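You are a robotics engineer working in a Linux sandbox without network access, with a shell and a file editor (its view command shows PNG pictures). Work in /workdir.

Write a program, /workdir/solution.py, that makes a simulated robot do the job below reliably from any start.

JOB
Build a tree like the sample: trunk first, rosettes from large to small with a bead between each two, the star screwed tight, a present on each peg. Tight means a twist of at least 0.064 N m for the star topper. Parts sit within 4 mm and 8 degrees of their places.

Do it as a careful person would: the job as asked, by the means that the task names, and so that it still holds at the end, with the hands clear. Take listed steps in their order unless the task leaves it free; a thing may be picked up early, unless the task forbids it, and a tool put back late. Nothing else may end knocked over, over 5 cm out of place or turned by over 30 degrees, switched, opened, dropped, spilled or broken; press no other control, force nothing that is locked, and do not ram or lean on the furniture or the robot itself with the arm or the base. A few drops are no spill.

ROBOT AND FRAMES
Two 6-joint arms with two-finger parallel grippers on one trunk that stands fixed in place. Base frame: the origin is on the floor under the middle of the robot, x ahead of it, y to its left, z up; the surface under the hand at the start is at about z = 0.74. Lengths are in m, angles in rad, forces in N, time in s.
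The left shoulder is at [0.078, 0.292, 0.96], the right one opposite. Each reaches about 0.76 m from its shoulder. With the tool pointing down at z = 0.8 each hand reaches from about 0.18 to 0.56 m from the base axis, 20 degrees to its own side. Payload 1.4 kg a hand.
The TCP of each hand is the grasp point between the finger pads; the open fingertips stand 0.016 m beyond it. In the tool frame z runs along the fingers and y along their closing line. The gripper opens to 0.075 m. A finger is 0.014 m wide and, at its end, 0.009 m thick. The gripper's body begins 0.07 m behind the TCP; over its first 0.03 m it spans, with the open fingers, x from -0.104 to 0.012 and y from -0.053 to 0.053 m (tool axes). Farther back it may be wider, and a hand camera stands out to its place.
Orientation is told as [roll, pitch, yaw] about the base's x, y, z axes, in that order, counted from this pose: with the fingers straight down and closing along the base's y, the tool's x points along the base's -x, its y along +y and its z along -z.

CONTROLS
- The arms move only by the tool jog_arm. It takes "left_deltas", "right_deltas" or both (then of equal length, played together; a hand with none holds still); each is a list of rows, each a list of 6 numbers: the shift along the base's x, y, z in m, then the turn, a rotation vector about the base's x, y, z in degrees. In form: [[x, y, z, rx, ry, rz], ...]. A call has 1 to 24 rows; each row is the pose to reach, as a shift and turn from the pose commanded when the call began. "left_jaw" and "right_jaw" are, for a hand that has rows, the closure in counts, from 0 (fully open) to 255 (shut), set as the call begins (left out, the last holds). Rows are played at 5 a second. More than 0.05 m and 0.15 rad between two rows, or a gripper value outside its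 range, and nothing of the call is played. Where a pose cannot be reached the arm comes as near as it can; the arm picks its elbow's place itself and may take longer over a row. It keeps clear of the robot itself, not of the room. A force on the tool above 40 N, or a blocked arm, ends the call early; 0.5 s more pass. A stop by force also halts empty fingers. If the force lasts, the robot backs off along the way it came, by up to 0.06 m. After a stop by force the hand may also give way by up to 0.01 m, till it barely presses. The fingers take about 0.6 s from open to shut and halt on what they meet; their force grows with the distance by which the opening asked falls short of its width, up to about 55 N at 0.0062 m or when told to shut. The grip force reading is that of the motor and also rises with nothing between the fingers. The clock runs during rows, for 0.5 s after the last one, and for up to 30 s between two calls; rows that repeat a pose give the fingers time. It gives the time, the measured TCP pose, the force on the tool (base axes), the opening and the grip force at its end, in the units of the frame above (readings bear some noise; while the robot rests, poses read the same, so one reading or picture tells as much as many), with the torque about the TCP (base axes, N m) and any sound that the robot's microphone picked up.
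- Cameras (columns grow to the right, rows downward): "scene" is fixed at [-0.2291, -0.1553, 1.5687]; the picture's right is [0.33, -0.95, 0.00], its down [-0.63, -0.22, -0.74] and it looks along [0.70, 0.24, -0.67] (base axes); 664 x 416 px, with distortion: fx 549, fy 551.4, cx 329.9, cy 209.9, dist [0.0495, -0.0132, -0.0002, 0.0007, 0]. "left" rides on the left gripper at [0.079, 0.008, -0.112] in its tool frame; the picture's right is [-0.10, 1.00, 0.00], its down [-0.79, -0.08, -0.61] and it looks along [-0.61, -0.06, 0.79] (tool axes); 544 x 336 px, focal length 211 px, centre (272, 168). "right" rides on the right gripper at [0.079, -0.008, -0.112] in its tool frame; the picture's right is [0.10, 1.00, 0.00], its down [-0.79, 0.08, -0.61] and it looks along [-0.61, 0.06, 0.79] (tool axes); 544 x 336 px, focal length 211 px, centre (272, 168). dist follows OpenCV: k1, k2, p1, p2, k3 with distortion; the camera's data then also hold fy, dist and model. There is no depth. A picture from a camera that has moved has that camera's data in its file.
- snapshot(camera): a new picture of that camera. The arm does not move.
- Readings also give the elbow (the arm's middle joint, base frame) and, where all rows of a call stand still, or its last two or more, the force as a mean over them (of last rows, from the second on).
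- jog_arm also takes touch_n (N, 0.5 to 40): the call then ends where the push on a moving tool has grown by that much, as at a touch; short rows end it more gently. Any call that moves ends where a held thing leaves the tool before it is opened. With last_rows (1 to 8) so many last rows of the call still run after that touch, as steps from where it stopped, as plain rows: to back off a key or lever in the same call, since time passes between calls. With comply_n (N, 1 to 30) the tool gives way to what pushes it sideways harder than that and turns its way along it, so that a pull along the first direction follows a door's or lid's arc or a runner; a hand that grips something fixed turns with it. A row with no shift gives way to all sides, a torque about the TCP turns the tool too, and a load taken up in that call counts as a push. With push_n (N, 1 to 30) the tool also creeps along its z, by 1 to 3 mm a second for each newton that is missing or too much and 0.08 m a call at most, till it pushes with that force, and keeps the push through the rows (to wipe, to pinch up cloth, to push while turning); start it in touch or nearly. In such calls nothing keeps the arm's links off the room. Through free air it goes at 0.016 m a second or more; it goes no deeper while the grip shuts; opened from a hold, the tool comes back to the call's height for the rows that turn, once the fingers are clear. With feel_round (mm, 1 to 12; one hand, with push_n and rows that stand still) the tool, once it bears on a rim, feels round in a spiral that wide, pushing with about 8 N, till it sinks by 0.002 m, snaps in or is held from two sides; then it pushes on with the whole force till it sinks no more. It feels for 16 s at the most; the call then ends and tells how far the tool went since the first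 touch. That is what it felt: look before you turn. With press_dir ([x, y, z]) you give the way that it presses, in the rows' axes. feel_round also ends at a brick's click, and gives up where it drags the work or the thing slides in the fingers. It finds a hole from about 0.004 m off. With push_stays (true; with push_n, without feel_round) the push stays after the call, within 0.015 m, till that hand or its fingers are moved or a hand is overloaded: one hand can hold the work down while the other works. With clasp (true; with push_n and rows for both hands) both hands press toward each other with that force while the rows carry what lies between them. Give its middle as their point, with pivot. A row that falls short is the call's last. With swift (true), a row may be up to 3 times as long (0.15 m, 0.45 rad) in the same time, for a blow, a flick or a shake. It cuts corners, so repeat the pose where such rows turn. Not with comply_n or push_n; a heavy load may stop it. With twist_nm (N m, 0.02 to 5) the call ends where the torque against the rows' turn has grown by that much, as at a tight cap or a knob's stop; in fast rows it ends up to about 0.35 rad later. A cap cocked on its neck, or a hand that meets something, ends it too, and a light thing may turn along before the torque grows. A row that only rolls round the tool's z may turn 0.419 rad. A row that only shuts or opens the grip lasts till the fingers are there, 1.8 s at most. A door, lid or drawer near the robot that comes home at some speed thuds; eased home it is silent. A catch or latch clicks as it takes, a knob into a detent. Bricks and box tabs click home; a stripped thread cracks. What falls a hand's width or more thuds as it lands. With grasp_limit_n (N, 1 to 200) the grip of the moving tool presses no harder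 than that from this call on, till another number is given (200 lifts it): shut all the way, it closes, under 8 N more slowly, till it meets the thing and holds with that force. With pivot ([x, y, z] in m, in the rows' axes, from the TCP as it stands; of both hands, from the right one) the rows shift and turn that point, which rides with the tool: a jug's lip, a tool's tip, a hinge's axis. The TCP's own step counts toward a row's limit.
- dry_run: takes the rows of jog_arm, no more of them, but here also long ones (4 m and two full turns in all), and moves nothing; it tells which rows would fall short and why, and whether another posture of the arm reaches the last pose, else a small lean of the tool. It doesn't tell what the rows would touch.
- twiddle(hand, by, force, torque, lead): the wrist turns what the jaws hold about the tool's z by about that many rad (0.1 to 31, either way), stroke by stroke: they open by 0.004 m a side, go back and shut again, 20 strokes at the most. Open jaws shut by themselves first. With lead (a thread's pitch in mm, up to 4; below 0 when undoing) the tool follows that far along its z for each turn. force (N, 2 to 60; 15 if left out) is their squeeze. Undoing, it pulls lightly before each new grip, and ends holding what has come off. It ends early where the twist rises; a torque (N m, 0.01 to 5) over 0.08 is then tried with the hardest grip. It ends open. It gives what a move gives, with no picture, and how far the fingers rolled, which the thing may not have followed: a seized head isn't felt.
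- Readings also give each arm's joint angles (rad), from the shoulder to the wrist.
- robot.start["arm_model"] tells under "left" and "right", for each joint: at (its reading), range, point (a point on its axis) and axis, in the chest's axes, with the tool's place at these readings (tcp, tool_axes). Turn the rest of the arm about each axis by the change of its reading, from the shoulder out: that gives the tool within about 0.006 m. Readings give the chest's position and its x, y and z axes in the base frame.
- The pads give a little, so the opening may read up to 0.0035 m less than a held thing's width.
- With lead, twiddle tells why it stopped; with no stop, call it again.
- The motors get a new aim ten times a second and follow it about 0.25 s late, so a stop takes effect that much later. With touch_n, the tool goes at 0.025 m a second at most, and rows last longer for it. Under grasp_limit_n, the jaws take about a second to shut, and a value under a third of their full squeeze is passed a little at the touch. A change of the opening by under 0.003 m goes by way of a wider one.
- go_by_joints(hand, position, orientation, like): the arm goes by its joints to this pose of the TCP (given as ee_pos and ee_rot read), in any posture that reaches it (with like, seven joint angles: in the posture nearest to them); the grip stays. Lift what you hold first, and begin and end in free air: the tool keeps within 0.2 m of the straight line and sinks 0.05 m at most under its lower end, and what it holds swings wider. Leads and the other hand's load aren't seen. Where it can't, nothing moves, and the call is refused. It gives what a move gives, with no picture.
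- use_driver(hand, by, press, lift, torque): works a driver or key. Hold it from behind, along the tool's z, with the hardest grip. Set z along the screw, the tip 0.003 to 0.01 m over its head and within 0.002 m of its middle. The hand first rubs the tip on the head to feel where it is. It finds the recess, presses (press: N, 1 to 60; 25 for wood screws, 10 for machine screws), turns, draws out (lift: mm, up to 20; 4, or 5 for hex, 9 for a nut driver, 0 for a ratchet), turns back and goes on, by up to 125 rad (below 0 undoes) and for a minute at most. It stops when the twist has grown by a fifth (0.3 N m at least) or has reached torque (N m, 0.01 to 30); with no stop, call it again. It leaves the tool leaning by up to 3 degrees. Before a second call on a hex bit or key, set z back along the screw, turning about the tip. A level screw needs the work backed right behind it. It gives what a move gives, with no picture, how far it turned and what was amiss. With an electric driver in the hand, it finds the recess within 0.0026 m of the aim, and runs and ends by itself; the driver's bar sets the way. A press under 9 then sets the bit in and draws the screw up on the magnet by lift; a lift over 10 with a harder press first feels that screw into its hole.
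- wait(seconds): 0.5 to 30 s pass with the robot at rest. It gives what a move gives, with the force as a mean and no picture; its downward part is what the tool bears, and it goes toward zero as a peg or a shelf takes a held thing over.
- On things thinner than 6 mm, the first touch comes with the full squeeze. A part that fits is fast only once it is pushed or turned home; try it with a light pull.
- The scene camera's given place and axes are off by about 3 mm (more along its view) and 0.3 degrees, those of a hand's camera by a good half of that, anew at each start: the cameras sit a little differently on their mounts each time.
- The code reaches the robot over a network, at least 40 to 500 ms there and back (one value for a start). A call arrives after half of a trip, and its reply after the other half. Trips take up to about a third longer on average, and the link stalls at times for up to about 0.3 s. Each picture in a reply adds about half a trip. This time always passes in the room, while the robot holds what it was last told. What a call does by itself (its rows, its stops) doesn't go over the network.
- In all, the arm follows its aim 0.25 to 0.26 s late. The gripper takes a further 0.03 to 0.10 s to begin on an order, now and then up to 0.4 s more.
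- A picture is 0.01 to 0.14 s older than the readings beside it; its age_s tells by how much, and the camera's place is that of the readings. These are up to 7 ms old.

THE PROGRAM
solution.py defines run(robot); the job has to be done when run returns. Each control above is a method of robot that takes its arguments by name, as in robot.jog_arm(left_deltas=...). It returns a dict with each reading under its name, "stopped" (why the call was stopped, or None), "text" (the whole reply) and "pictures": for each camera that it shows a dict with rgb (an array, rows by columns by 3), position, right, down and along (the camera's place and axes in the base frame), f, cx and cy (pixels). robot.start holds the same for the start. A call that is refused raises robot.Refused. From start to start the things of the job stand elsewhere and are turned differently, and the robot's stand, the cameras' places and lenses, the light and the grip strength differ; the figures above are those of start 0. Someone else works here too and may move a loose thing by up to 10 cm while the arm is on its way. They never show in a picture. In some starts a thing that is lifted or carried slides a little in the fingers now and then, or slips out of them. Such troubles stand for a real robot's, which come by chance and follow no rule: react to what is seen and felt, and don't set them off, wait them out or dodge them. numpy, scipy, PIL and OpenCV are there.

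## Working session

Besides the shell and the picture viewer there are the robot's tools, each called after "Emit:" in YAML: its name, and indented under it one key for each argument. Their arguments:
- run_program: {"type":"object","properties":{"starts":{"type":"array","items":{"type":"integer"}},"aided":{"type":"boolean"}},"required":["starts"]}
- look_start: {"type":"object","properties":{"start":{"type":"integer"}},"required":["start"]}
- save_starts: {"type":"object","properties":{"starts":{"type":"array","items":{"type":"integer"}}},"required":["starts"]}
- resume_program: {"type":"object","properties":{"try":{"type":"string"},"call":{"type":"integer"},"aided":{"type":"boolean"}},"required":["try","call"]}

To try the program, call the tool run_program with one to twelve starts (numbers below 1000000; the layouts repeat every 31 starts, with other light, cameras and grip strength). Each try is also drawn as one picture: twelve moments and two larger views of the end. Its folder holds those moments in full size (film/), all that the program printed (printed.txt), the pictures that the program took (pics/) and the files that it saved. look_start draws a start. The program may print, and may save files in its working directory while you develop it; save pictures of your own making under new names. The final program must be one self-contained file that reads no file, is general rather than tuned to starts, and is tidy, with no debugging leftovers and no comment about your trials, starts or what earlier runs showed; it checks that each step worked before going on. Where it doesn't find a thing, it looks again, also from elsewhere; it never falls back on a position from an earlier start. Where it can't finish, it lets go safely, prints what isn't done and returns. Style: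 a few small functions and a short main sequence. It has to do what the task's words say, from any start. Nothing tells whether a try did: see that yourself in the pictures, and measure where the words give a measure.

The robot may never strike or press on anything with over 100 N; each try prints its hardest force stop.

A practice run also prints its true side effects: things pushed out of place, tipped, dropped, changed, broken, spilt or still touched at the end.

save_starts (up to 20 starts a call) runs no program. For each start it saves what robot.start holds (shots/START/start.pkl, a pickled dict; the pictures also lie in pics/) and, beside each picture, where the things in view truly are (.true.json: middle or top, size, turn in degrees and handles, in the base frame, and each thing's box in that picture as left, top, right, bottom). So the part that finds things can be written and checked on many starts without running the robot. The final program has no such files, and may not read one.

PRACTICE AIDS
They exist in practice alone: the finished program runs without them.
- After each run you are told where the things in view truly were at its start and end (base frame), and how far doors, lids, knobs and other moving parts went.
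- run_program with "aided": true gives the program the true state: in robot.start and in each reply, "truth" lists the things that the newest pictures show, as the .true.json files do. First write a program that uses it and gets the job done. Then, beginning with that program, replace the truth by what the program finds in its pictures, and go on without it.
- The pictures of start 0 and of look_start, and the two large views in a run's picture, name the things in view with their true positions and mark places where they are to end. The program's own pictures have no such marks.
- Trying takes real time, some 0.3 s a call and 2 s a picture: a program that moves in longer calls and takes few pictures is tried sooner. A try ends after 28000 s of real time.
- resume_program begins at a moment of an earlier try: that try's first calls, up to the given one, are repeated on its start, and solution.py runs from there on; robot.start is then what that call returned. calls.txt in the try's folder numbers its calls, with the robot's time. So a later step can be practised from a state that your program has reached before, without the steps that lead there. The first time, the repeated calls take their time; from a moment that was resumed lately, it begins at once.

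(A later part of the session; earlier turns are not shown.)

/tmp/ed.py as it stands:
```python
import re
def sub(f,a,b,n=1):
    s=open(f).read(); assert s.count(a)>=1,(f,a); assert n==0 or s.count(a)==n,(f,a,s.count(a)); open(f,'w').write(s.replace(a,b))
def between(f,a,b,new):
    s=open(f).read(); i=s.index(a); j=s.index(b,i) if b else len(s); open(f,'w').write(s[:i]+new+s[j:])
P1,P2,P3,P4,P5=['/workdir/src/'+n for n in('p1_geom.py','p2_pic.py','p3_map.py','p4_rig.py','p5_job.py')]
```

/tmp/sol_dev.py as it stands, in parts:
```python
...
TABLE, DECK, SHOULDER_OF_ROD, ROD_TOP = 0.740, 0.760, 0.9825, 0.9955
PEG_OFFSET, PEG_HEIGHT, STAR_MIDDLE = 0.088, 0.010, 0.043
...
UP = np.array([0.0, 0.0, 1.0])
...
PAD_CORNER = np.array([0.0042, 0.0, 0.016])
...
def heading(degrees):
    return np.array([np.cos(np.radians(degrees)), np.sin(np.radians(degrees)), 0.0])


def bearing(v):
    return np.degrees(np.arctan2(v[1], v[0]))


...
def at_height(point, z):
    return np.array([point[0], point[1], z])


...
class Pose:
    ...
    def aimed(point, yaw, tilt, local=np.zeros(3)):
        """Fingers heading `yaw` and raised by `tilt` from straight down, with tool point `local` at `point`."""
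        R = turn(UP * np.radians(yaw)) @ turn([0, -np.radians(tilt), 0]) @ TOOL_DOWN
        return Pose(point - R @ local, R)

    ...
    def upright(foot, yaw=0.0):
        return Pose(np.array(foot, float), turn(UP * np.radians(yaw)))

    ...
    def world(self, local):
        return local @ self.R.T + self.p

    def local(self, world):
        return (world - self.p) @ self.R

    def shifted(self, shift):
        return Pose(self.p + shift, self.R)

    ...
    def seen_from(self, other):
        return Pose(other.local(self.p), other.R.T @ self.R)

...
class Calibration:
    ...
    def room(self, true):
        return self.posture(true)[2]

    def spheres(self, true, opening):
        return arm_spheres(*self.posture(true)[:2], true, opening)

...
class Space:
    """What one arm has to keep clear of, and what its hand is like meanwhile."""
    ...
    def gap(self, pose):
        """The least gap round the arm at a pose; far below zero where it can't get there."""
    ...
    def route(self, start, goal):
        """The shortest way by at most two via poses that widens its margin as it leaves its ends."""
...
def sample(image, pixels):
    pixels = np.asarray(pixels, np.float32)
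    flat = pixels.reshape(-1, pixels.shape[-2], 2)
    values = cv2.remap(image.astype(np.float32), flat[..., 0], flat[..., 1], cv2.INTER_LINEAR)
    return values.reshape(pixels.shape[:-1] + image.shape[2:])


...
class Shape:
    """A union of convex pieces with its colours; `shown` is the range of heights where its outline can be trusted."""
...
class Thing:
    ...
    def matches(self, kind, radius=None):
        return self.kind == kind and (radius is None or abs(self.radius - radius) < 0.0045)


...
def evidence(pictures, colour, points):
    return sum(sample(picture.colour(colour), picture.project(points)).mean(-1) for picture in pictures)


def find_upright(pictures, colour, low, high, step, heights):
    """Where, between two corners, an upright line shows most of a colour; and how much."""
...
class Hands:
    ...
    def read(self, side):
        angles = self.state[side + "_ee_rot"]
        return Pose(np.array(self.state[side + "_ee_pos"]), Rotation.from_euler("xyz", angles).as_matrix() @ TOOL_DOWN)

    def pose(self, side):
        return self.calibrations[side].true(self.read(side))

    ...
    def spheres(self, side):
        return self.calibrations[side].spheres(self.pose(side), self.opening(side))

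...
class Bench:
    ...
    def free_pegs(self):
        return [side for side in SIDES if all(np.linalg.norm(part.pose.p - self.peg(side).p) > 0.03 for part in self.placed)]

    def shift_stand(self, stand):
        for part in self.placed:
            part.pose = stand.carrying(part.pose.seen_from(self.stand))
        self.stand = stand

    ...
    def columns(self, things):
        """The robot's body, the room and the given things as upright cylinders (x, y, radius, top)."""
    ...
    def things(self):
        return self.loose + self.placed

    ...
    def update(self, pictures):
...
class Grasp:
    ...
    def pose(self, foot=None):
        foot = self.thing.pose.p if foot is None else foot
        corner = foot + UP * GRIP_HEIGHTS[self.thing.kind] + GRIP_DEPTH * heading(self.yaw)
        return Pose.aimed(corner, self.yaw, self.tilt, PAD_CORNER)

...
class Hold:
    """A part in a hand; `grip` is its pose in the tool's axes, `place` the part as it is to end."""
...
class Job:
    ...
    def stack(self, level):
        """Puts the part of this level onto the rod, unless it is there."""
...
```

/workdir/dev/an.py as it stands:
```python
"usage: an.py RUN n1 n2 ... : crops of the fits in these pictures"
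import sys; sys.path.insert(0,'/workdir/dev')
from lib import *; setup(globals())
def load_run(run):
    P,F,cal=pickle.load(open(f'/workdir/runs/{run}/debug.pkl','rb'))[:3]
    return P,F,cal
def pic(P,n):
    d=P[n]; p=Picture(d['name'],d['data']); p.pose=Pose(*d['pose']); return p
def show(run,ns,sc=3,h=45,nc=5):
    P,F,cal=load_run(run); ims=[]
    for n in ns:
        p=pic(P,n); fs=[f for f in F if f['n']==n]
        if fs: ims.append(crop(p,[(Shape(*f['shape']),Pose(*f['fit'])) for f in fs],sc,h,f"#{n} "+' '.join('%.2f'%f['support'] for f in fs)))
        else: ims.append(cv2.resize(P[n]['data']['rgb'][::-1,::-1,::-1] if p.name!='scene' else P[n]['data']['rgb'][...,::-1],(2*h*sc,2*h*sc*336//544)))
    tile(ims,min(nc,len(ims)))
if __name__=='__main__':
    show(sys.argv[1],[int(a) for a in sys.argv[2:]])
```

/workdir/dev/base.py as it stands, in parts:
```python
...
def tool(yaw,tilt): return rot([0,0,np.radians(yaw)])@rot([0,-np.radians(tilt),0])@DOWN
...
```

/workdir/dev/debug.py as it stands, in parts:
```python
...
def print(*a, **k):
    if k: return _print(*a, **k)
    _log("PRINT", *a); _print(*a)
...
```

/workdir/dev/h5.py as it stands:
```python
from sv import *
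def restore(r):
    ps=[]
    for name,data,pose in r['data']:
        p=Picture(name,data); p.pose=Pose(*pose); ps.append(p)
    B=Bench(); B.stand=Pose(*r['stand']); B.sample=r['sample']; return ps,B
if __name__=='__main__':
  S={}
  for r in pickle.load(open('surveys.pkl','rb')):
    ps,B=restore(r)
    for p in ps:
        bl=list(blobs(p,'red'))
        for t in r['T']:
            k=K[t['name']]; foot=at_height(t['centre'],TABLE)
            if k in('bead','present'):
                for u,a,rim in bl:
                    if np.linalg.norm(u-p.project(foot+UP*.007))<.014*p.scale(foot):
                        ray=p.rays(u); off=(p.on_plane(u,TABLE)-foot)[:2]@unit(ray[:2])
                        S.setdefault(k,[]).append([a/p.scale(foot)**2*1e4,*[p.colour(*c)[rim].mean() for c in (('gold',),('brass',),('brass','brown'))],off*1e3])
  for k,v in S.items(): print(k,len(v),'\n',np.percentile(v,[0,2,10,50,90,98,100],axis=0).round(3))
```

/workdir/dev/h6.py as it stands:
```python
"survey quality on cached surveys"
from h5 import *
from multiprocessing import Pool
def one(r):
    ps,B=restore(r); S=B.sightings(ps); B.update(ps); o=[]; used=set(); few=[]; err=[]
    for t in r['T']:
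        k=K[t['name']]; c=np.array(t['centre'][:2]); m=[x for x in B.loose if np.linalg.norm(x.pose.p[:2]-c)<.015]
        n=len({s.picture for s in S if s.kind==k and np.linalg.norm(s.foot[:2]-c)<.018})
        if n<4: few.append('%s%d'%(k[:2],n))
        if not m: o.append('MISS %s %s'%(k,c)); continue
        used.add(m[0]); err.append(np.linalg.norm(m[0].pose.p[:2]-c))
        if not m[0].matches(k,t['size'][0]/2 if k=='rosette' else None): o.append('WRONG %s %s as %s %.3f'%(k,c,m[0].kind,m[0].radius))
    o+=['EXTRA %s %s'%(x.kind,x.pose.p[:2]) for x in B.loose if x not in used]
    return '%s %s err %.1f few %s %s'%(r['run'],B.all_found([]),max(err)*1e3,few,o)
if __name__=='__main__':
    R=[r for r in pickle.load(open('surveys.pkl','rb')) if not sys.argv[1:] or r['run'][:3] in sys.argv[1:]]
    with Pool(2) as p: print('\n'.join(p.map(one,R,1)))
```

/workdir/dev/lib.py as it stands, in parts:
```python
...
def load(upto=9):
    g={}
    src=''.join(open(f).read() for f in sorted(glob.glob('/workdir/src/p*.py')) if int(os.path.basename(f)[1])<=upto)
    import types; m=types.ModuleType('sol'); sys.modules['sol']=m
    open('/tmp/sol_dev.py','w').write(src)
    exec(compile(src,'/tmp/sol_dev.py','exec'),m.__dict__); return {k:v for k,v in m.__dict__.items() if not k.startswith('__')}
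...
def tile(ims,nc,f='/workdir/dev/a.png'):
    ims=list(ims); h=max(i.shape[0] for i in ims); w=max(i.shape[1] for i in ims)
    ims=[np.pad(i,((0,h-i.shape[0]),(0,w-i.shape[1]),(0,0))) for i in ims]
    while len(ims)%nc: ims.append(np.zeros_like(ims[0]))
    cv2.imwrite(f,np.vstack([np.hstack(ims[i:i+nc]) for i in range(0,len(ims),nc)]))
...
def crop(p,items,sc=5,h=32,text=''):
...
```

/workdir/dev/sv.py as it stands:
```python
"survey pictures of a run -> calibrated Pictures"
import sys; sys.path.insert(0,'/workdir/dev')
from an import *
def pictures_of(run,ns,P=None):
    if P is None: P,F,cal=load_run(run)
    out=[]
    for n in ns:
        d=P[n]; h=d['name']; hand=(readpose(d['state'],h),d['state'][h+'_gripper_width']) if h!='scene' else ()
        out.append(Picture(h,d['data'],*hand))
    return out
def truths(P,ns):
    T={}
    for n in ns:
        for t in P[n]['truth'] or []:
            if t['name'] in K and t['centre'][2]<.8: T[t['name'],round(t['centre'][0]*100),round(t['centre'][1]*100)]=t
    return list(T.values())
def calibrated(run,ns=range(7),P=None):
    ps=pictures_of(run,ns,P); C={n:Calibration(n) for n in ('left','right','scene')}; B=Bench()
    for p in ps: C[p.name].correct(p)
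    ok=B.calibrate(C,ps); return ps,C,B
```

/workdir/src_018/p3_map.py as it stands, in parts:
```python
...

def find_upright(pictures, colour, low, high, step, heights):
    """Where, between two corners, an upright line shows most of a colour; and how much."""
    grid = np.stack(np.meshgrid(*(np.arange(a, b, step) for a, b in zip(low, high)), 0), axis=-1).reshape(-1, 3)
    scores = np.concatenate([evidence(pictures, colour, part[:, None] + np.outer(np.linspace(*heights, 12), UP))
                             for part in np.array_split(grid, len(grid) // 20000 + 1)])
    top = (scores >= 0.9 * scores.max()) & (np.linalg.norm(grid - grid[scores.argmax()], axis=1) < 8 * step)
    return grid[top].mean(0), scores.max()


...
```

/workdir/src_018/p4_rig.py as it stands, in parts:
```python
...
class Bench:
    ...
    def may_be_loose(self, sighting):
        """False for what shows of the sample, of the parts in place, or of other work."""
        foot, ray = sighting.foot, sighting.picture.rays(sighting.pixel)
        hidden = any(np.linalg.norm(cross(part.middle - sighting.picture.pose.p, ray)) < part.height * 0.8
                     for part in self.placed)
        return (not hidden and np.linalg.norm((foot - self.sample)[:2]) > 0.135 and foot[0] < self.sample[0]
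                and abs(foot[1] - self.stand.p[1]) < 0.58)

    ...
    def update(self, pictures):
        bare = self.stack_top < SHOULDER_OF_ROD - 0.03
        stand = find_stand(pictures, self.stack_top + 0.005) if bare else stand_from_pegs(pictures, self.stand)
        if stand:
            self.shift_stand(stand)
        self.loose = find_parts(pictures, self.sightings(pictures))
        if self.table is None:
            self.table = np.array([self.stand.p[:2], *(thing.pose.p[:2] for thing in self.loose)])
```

View /workdir/dev/a.png

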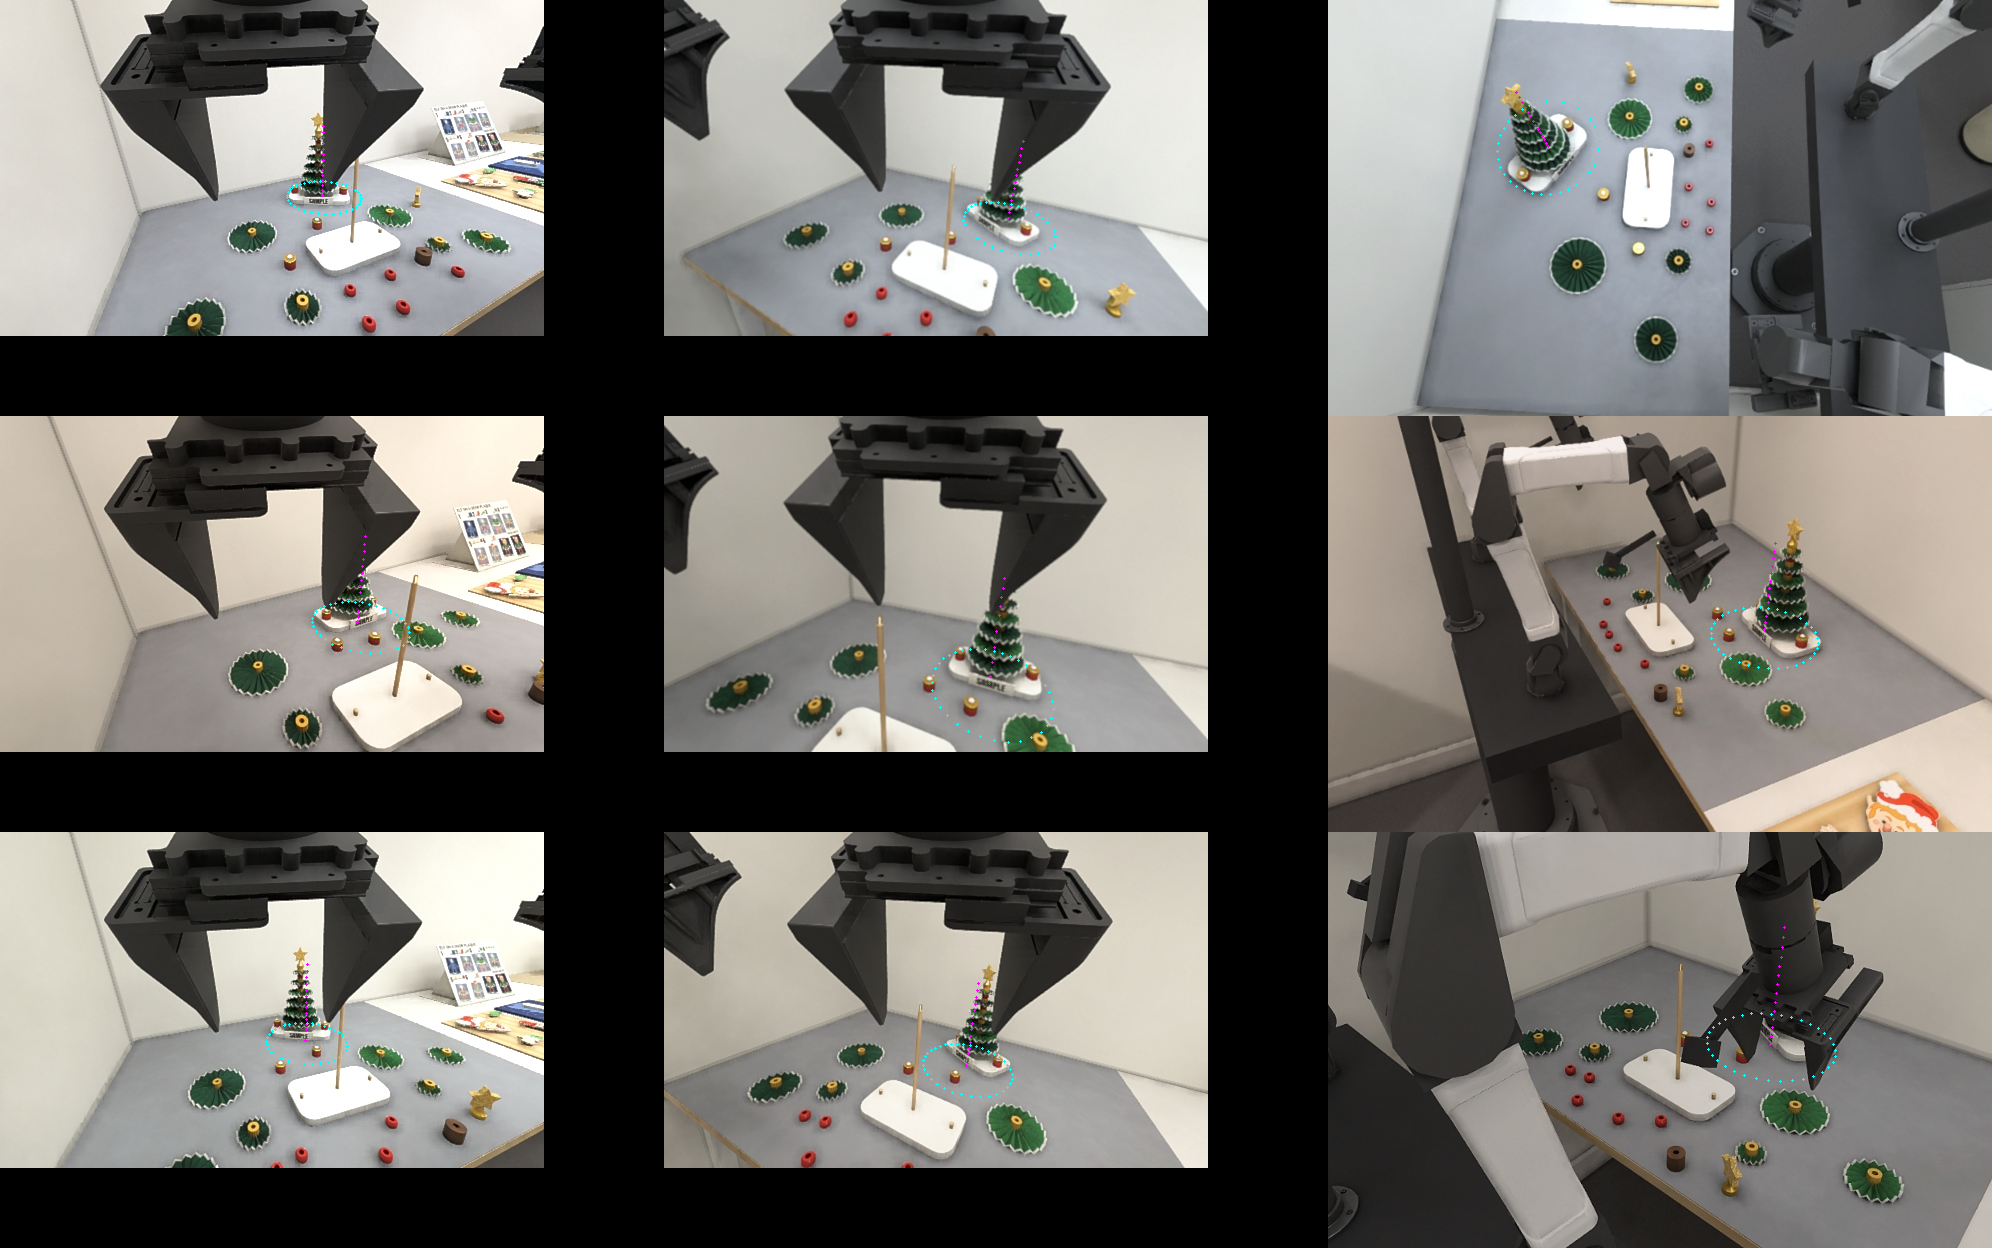

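```bash
cd /workdir; cat > /tmp/e4.py <<'E'
exec(open('/tmp/ed.py').read())
between(P3,'def find_upright(',None,'''def upright_line(low, high):
    return np.outer(np.linspace(low, high, 12), UP)


def find_pattern(pictures, colour, low, high, step, pattern):
    """Where on the floor, between two corners, a pattern of points shows most of a colour; and how much."""
    grid = np.stack(np.meshgrid(*(np.arange(a, b, step) for a, b in zip(low, high)), 0), axis=-1).reshape(-1, 3)
    scores = np.concatenate([evidence(pictures, colour, part[:, None] + pattern)
                             for part in np.array_split(grid, len(grid) // 20000 + 1)])
    top = (scores >= 0.9 * scores.max()) & (np.linalg.norm(grid - grid[scores.argmax()], axis=1) < 8 * step)
    return grid[top].mean(0), scores.max()


def find_stand(pictures, bare_from):
    """The stand's pose at the rod's tip, from the rod above `bare_from` and the two pegs."""
    line = upright_line(bare_from, SHOULDER_OF_ROD)
    near, _ = find_pattern(pictures, "wood", (0.3, -0.3), (0.75, 0.3), 0.003, line)
    rod, score = find_pattern(pictures, "wood", near[:2] - 0.006, near[:2] + 0.006, 0.0005, line)
    yaws = np.arange(0, 180, 0.5)
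    marks = evidence(pictures, "wood", np.array([
        [at_height(rod + sign * PEG_OFFSET * heading(yaw), DECK + share * PEG_HEIGHT)
         for sign in (-1, 1) for share in (0.3, 0.7)] for yaw in yaws]))
    return Pose.upright(at_height(rod, ROD_TOP), yaws[marks.argmax()]) if score > 1.2 and marks.max() > 0.7 else None


def stand_from_pegs(pictures, stand):
    """The stand's pose from its two pegs, which are sought near where they were."""
    feet = [stand.world(np.array([sign * PEG_OFFSET, 0, 0]))[:2] for sign in (-1, 1)]
    (first, score), (second, other) = (
        find_pattern(pictures, "wood", foot - 0.03, foot + 0.03, 0.001, upright_line(DECK + 0.002, DECK + 0.009))
        for foot in feet)
    if min(score, other) < 0.8 or abs(np.linalg.norm(second - first) - 2 * PEG_OFFSET) > 0.008:
        return None
    return Pose.upright(at_height((first + second) / 2, ROD_TOP), bearing(second - first))


def find_sample(pictures, stand):
    """The foot of the sample tree, which stands behind the work."""
    cone = np.array([0.8 * radius * heading(angle) + UP * (DECK + 0.033 + 0.035 * level)
                     for level, radius in enumerate(ROSETTE_RADII) for angle in range(0, 360, 36)])
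    return find_pattern(pictures, "green", stand.p[:2] + [0.2, -0.4], stand.p[:2] + [0.55, 0.4], 0.008, cone)[0]
''')
sub(P4,'''        bare = self.stack_top < SHOULDER_OF_ROD - 0.03
        stand = find_stand(pictures, self.stack_top + 0.005) if bare else stand_from_pegs(pictures, self.stand)
        if stand:
            self.shift_stand(stand)
''','''        if self.stack_top < SHOULDER_OF_ROD - 0.03:
            self.shift_stand(find_stand(pictures, self.stack_top + 0.005) or self.stand)
        elif len(self.free_pegs()) == 2:
            self.shift_stand(stand_from_pegs(pictures, self.stand) or self.stand)
''')
sub(P4,'''        return (not hidden and np.linalg.norm((foot - self.sample)[:2]) > 0.135 and foot[0] < self.sample[0]
''','''        on_stand = np.all(np.abs(self.stand.local(foot)[:2]) < [0.11, 0.055])
        return (not (hidden or on_stand) and np.linalg.norm((foot - self.sample)[:2]) > 0.125 and foot[0] < self.sample[0]
''')
E
python /tmp/e4.py; cd dev; cat > h8.py <<'E'
from h5 import *
R=pickle.load(open('surveys.pkl','rb')); o=[]
for r in R:
    P=[np.array(t['centre'][:2]) for t in r['T']]; ps,B=restore(r); r['sample']=find_sample(ps,B.stand)
    o.append((int(r['run'].split('start')[1])%31,(r['sample']-B.stand.p)[:2].round(3).tolist(),'%.3f'%min(np.linalg.norm(p-r['sample'][:2]) for p in P)))
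print(*sorted(o))
pickle.dump(R,open('surveys.pkl','wb'))
E
time python h8.py; OMP_NUM_THREADS=1 python h6.py | grep -v "True.*\[\]$"; cat > h3.py <<'E'
from sv import *
P,F,cal=load_run('018_start37')
ps,C,B=calibrated('018_start37',range(7),P); B.update(ps)
ro=max([t for t in B.loose if t.matches('present')],key=lambda t:t.pose.p[0]); B.loose.remove(ro)
g=Grasp('right',ro,50,47,.028); foot=np.array([.669,-.0709,.7395]); tool=g.pose(foot)
H=Hold('right',ro,Pose(tool.local(foot),Pose.upright(foot).seen_from(tool).R),.027,50)
start=Pose.aimed(np.array([.6535,-.0763,.7693]),50,45,PAD_CORNER)
sp=Space(C['right'],B.columns(B.things()),.027,H.spheres()); print('gap',sp.gap(start),'room',C['right'].room(start))
for up,back in ((.01,0),(.03,0),(.05,0),(.12,0),(.02,.02),(.02,.04),(.02,.06),(.07,.06),(.03,.12),(.14,.1)):
    q=start.shifted(UP*up-heading(50)*back); print(up,back,'%.3f %.3f'%(sp.gap(q),C['right'].room(q)))
print(sp.route(start,Pose.aimed(np.array([.27,-.15,1.04]),5,8)))
E
python h3.py
```

```text
(0, [0.368, -0.104], '0.222') (0, [0.368, -0.104], '0.222') (0, [0.368, -0.104], '0.222') (1, [0.36, -0.02], '0.234') (1, [0.36, -0.02], '0.234') (2, [0.326, -0.117], '0.198') (2, [0.332, -0.12], '0.200') (3, [0.308, -0.124], '0.210') (3, [0.31, -0.123], '0.213') (3, [0.317, -0.123], '0.218') (4, [0.314, -0.267], '0.176') (4, [0.315, -0.269], '0.179') (6, [0.272, -0.08], '0.187') (6, [0.276, -0.08], '0.195') (7, [0.309, -0.251], '0.211') (7, [0.315, -0.253], '0.218') (8, [0.344, -0.048], '0.226') (8, [0.349, -0.051], '0.237') (9, [0.276, -0.236], '0.170') (9, [0.277, -0.237], '0.170') (10, [0.283, -0.139], '0.140') (11, [0.341, -0.069], '0.192') (12, [0.293, -0.075], '0.168') (13, [0.315, -0.019], '0.197') (14, [0.317, -0.067], '0.157') (15, [0.342, -0.019], '0.205') (18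, [0.325, -0.139], '0.229')
gap 0.0026793517802128596 room 0.024530823983577754
0.01 0 0.003 0.024
0.03 0 0.003 0.022
0.05 0 0.003 0.019
0.12 0 -0.097 0.003
0.02 0.02 -0.005 0.039
0.02 0.04 -0.004 0.055
0.02 0.06 -0.004 0.070
0.07 0.06 -0.004 0.062
0.03 0.12 0.020 0.112
0.14 0.1 0.027 0.069
None
real	0m24.856s
user	0m24.062s
sys	0m0.897s
```

```bash
cd /workdir; grep -A60 "TAKE star" runs/018_start38/log.txt | grep -v "locate.*brass sup 1.00 \[0" | sed 's/ F \[.*//' | cut -c1-120 | head -22; grep -n "locate.*brass\|PRINT\|TAKE star\|SET\|CALL" runs/018_start38/log.txt | awk -F: '$1>1300' | grep -B3 -A1 "PRINT" | cut -c1-130 | head -40;  grep -A26 "398.5 SURVEY" runs/018_start41/log.txt | grep -v play | cut -c1-130 | head -8; grep -n "TAKE bead\|sink bead\|seat bead" runs/018_start41/log.txt | cut -c1-150
```

```text
 577.9 TAKE star r25 right yaw-22 tilt 44 gap 19 [352.4, -298.3, 738.7] call 400
 581.1       play 401 r at [354.2, -298.6, 781.2] yt -22 44 lag [-0.1, 0.4, 1.5] w 55.6
 582.2       play 402 r at [354.0, -298.7, 772.6] yt -22 44 lag [-0.2, 0.5, -1.2] w 55.6
 587.2       play 403 r at [353.1, -298.5, 772.2] yt -22 44 lag [-1.1, 0.7, -1.6] w 9.6
 588.4       play 404 r at [351.5, -298.5, 800.8] yt -22 44 lag [-2.6, 0.7, -3.0] w 9.6
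 588.4 took; width 9.6 foot-corner [-0.7, 0.3, -33.5]
 590.8       play 405 l at [357.1, 383.6, 1093.2] yt 15 43 lag [-0.5, 1.5, -2.3] w 33.8
 591.9       play 406 l at [357.1, 383.7, 1093.2] yt 15 43 lag [-0.5, 1.6, -2.3] w 33.8
 596.3       play 407 r at [468.2, 78.6, 1053.0] yt 42 44 lag [-1.9, -0.2, -1.0] w 9.5
 597.5       play 408 r at [469.0, 78.2, 1053.7] yt 42 44 lag [-1.2, -0.7, -0.3] w 9.5
 598.4       play 409 r at [469.8, 79.4, 1036.6] yt 43 44 lag [-0.2, 0.7, -5.4] w 9.5
 601.1       play 410 l at [402.1, 155.0, 1011.3] yt -48 55 lag [0.6, 0.0, -2.0] w 74.5
 602.3       play 411 l at [402.1, 155.1, 1011.2] yt -48 55 lag [0.6, 0.1, -2.1] w 74.5
 602.3    locate #75 right brass sup 0.83 [-2.3, -1.8, -5.2]
 602.3    locate #75 right brass sup 0.09 [-0.8, 0.8, -0.0]
 602.3 PRINT Trouble: the right camera does not show the star over its pin.
 606.2       play 413 l at [268.1, 124.0, 1023.3] yt -5 8 lag [-0.1, -1.2, -0.2] w 74.5
 607.3       play 414 l at [268.1, 124.0, 1023.3] yt -5 8 lag [-0.1, -1.2, -0.2] w 74.5
 611.5       play 416 r at [268.6, -122.7, 1021.9] yt 5 8 lag [0.4, 2.4, -1.6] w 9.5
 612.7       play 417 r at [268.6, -122.7, 1021.8] yt 5 8 lag [0.5, 2.4, -1.7] w 9.5
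 614.3       play 419 l at [344.2, 141.0, 1045.1] yt -15 33 lag [-0.9, -2.7, 0.8] w 74.5
 615.5       play 420 l at [344.4, 141.7, 1045.1] yt -15 33 lag [-0.7, -2.0, 0.8] w 74.5
1323:1334.7 PRINT The tree is built.
 398.5 SURVEY 52 False [411.4, -69.2, 995.5] yaw 88.5 [('pr', 14, 578, -77), ('ro', 34, 441, 106), ('ro', 43, 516, -463), ('be', 1
 419.5    locate #52 right red sup 0.00 [0.0, 0.0, 0.0]
 419.5 seat bead False sup 0.00 [0.0, 0.0, 0.0]
 431.9    locate #53 left red sup 0.00 [0.0, 0.0, 0.0]
 431.9 seat bead False sup 0.00 [0.0, 0.0, 0.0]
 447.0    locate #54 right red sup 0.84 [-3.3, 4.1, 2.1]
 450.7    locate #55 right red sup 1.00 [-2.6, 3.5, 4.9]
 450.7    locate #54 right red sup 0.84 [-3.3, 4.1, 2.1]
589: 221.1 TAKE bead r11 left yaw+0 tilt 47 gap 16 [284.8, -103.3, 742.8] call 105
624: 254.7 sink bead True lean 0 z: -8 -15 -22
630: 264.3 seat bead True sup 0.98 [-2.1, -2.1, 2.6]
684: 334.2 TAKE bead r11 right yaw-1 tilt 47 gap 16 [330.8, 115.9, 745.8] call 172
952: 419.5 seat bead False sup 0.00 [0.0, 0.0, 0.0]
959: 431.9 seat bead False sup 0.00 [0.0, 0.0, 0.0]
972: 450.7 TAKE bead r11 right yaw-0 tilt 47 gap 16 [314.8, 113.9, 745.6] call 229
994: 480.0 sink bead True lean 0 z: -7 -15 -23
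1000: 489.0 seat bead True sup 0.70 [-1.5, 2.3, 1.6]
1055: 551.2 TAKE bead r11 left yaw+0 tilt 44 gap 12 [285.3, -40.8, 742.0] call 287
1078: 581.3 sink bead True lean 0 z: -2 -10 -11 -17 -23
1084: 589.0 seat bead True sup 0.92 [-0.1, -0.1, 0.5]
1141: 661.1 TAKE bead r11 left yaw-10 tilt 47 gap 16 [288.3, 8.5, 740.9] call 351
1178: 713.6 sink bead False lean 0 z: -1 -7 -9 -9 -10 -10 -10 -10 -11
1190: 724.8 sink bead True lean 0 z: -8 -14 -21
1196: 731.7 seat bead True sup 0.78 [-2.1, -1.7, -0.3]
1246: 788.4 TAKE bead r11 left yaw+20 tilt 47 gap 13 [319.1, -192.0, 744.8] call 427
1275: 822.2 sink bead True lean 0 z: -6 -12 -19 -25
1281: 828.0 seat bead True sup 0.89 [-0.2, -0.4, 0.7]
```

```bash
cd /workdir; grep -n "PRINT\|TAKE star\|SET\|CALL\|sink star\|SURVEY" runs/018_start38/log.txt | cut -c1-150 | sed -n '2,16p'; grep -B3 "PRINT Trouble: the left arm has no" runs/018_start38/log.txt | cut -c1-100;  grep -B3 "CALL 487" runs/018_start38/log.txt | cut -c1-100; grep -A1 "CALL 487" runs/018_start38/log.txt | cut -c1-100; grep -B2 "not show the star" runs/018_start38/log.txt | grep locate;  grep -B3 "sink star" runs/018_start38/log.txt | head -3 | cut -c1-100; grep "locate.*brass" runs/018_start38/log.txt | awk '$1>720 && $1<900' | tail -6; for d in runs/018_start*; do grep -A22 "TAKE star" $d/log.txt | grep locate | head -4 | awk '{printf "%s %s | ", $3, $7}'; echo; done
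```

```text
825: 577.9 TAKE star r25 right yaw-22 tilt 44 gap 19 [352.4, -298.3, 738.7] call 400
840: 602.3 PRINT Trouble: the right camera does not show the star over its pin.
853: 624.6 SURVEY 83 True [468.2, 78.5, 995.5] yaw 91.5 [('pr', 14, 651, 125), ('pr', 14, 571, 114)]
861: 635.9 PRINT Trouble: the right camera does not show the star over its pin.
862: 635.9 PRINT Trouble: the left arm has no free way.
875: 658.0 SURVEY 91 True [468.0, 78.3, 995.5] yaw 91.6 [('pr', 14, 651, 125), ('pr', 14, 572, 114)]
883: 669.5 PRINT Trouble: the right camera does not show the star over its pin.
897: 695.2 SURVEY 99 True [468.3, 77.6, 995.5] yaw 91.4 [('pr', 14, 651, 124), ('pr', 14, 571, 114)]
902: 703.2 CALL 487 jog_arm stopped: None heard: None ['right hand out of reach, approached as far as the arm can']
904: 704.4 PRINT Trouble: the right arm stopped: right hand out of reach, approached as far as the arm can.
961: 727.0 SURVEY 106 True [468.1, 78.7, 995.5] yaw 91.5 [('pr', 14, 652, 125), ('st', 25, 348, -294), ('pr', 14, 571, 115)]
994: 738.6 TAKE star r25 right yaw-27 tilt 44 gap 19 [347.1, -295.9, 738.9] call 512
1019: 764.6 sink star True lean 0 z: 0 -5
1170:1152.8 CALL 656 jog_arm stopped: stopped in row 9 (right hand): the torque grew by the amount asked; the commanded pose is now the measured one h
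1177:1167.0 CALL 661 jog_arm stopped: stopped in row 2 (right hand): the torque grew by the amount asked; the commanded pose is now the measured one h
 635.9    locate #83 right brass sup 0.81 [-2.3, -1.9, -5.4]
 635.9    locate #83 right brass sup 0.09 [-3.1, 3.2, 0.4]
 635.9 PRINT Trouble: the right camera does not show the star over its pin.
 635.9 PRINT Trouble: the left arm has no free way.
 700.1       play 484 r at [354.5, -297.3, 812.5] yt -22 44 lag [1.3, 1.1, -1.0] w 9.5 F [0.0, 0.5, 
 702.1       play 485 r at [365.7, -302.3, 784.2] yt -23 47 lag [11.6, -3.4, 12.5] w 9.6 F [-4.5, 0.
 703.2       play 486 r at [355.8, -299.6, 773.0] yt -22 45 lag [2.6, -0.8, 1.4] w 49.6 F [0.2, 0.4,
 703.2 CALL 487 jog_arm stopped: None heard: None ['right hand out of reach, approached as far as th
 703.2 CALL 487 jog_arm stopped: None heard: None ['right hand out of reach, approached as far as th
 704.4       play 487 r at [328.0, -287.8, 777.3] yt -22 44 lag [0.0, 0.0, 0.0] w 49.6 F [0.9, -0.3,
 602.3    locate #75 right brass sup 0.83 [-2.3, -1.8, -5.2]
 602.3    locate #75 right brass sup 0.09 [-0.8, 0.8, -0.0]
 635.9    locate #83 right brass sup 0.81 [-2.3, -1.9, -5.4]
 635.9    locate #83 right brass sup 0.09 [-3.1, 3.2, 0.4]
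 669.5    locate #91 right brass sup 0.27 [-3.2, -2.5, -7.4]
 669.5    locate #91 right brass sup 0.09 [3.4, -3.6, -0.2]
 762.3       play 527 r at [473.8, 81.6, 1030.4] yt 43 43 lag [0.8, 0.8, -1.5] w 9.5 F [0.2, 0.0, 0.
 763.7       play 528 r at [472.4, 82.8, 1028.1] yt 43 44 lag [-0.6, 2.1, 5.7] w 9.5 F [1.9, 1.4, 4.
 764.6       play 529 r at [473.2, 81.3, 1023.1] yt 43 44 lag [0.3, 0.7, 3.0] w 9.5 F [-3.4, -3.3, -
 759.5    locate #109 left brass sup 0.91 [-3.9, -3.0, -1.1]
 759.5    locate #109 left brass sup 1.00 [-1.5, -0.9, -2.0]
 760.7    locate #110 right brass sup 1.00 [0.3, 0.0, 0.5]
 760.7    locate #110 right brass sup 0.86 [2.0, -1.3, 0.7]
 760.7    locate #111 left brass sup 0.94 [-3.8, -3.1, -0.9]
 760.7    locate #111 left brass sup 0.93 [-1.6, -1.0, -2.2]
#81 1.00 | #81 0.70 | #82 0.73 | #82 0.79 | 
#79 0.74 | #79 0.55 | #80 1.00 | #80 1.00 | 
#93 1.00 | #93 0.58 | #94 0.88 | #94 0.86 | 

#75 0.83 | #75 0.09 | #108 0.93 | #108 0.50 | 
#92 1.00 | #92 0.70 | #93 0.73 | #93 0.87 | 
#98 0.98 | #98 0.67 | #99 0.88 | #99 1.00 | 
#104 1.00 | #104 0.71 | #105 0.97 | #105 0.86 | 
#83 1.00 | #83 0.43 | #84 0.94 | #84 0.87 | 
#69 0.94 | #69 0.54 | #70 0.94 | #70 0.93 | 
#87 1.00 | #87 0.88 | #88 0.84 | #88 0.87 | 
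#81 0.98 | #81 0.88 | #82 0.97 | #82 0.53 | 
```

```bash
cd /workdir; cat > dev/h9.py <<'E'
from an import *
ims=[]
for run,ns in (('018_start38',(75,91,108,109)),('018_start42',(83,84)),('018_start43',(69,)),('018_start34',(79,)),('018_start41',(54,55))):
    P,F,cal=load_run(run)
    for n in ns:
        p=pic(P,n); fs=[f for f in F if f['n']==n][:2]
        ims.append(crop(p,[(Shape(*f['shape']),Pose(*f['fit'])) for f in fs[::-1]],4,40,f"{run[-2:]}#{n} "+' '.join('%.2f'%f['support'] for f in fs)))
tile(ims,5)
E
python dev/h9.py
```

```text
(no output)
```

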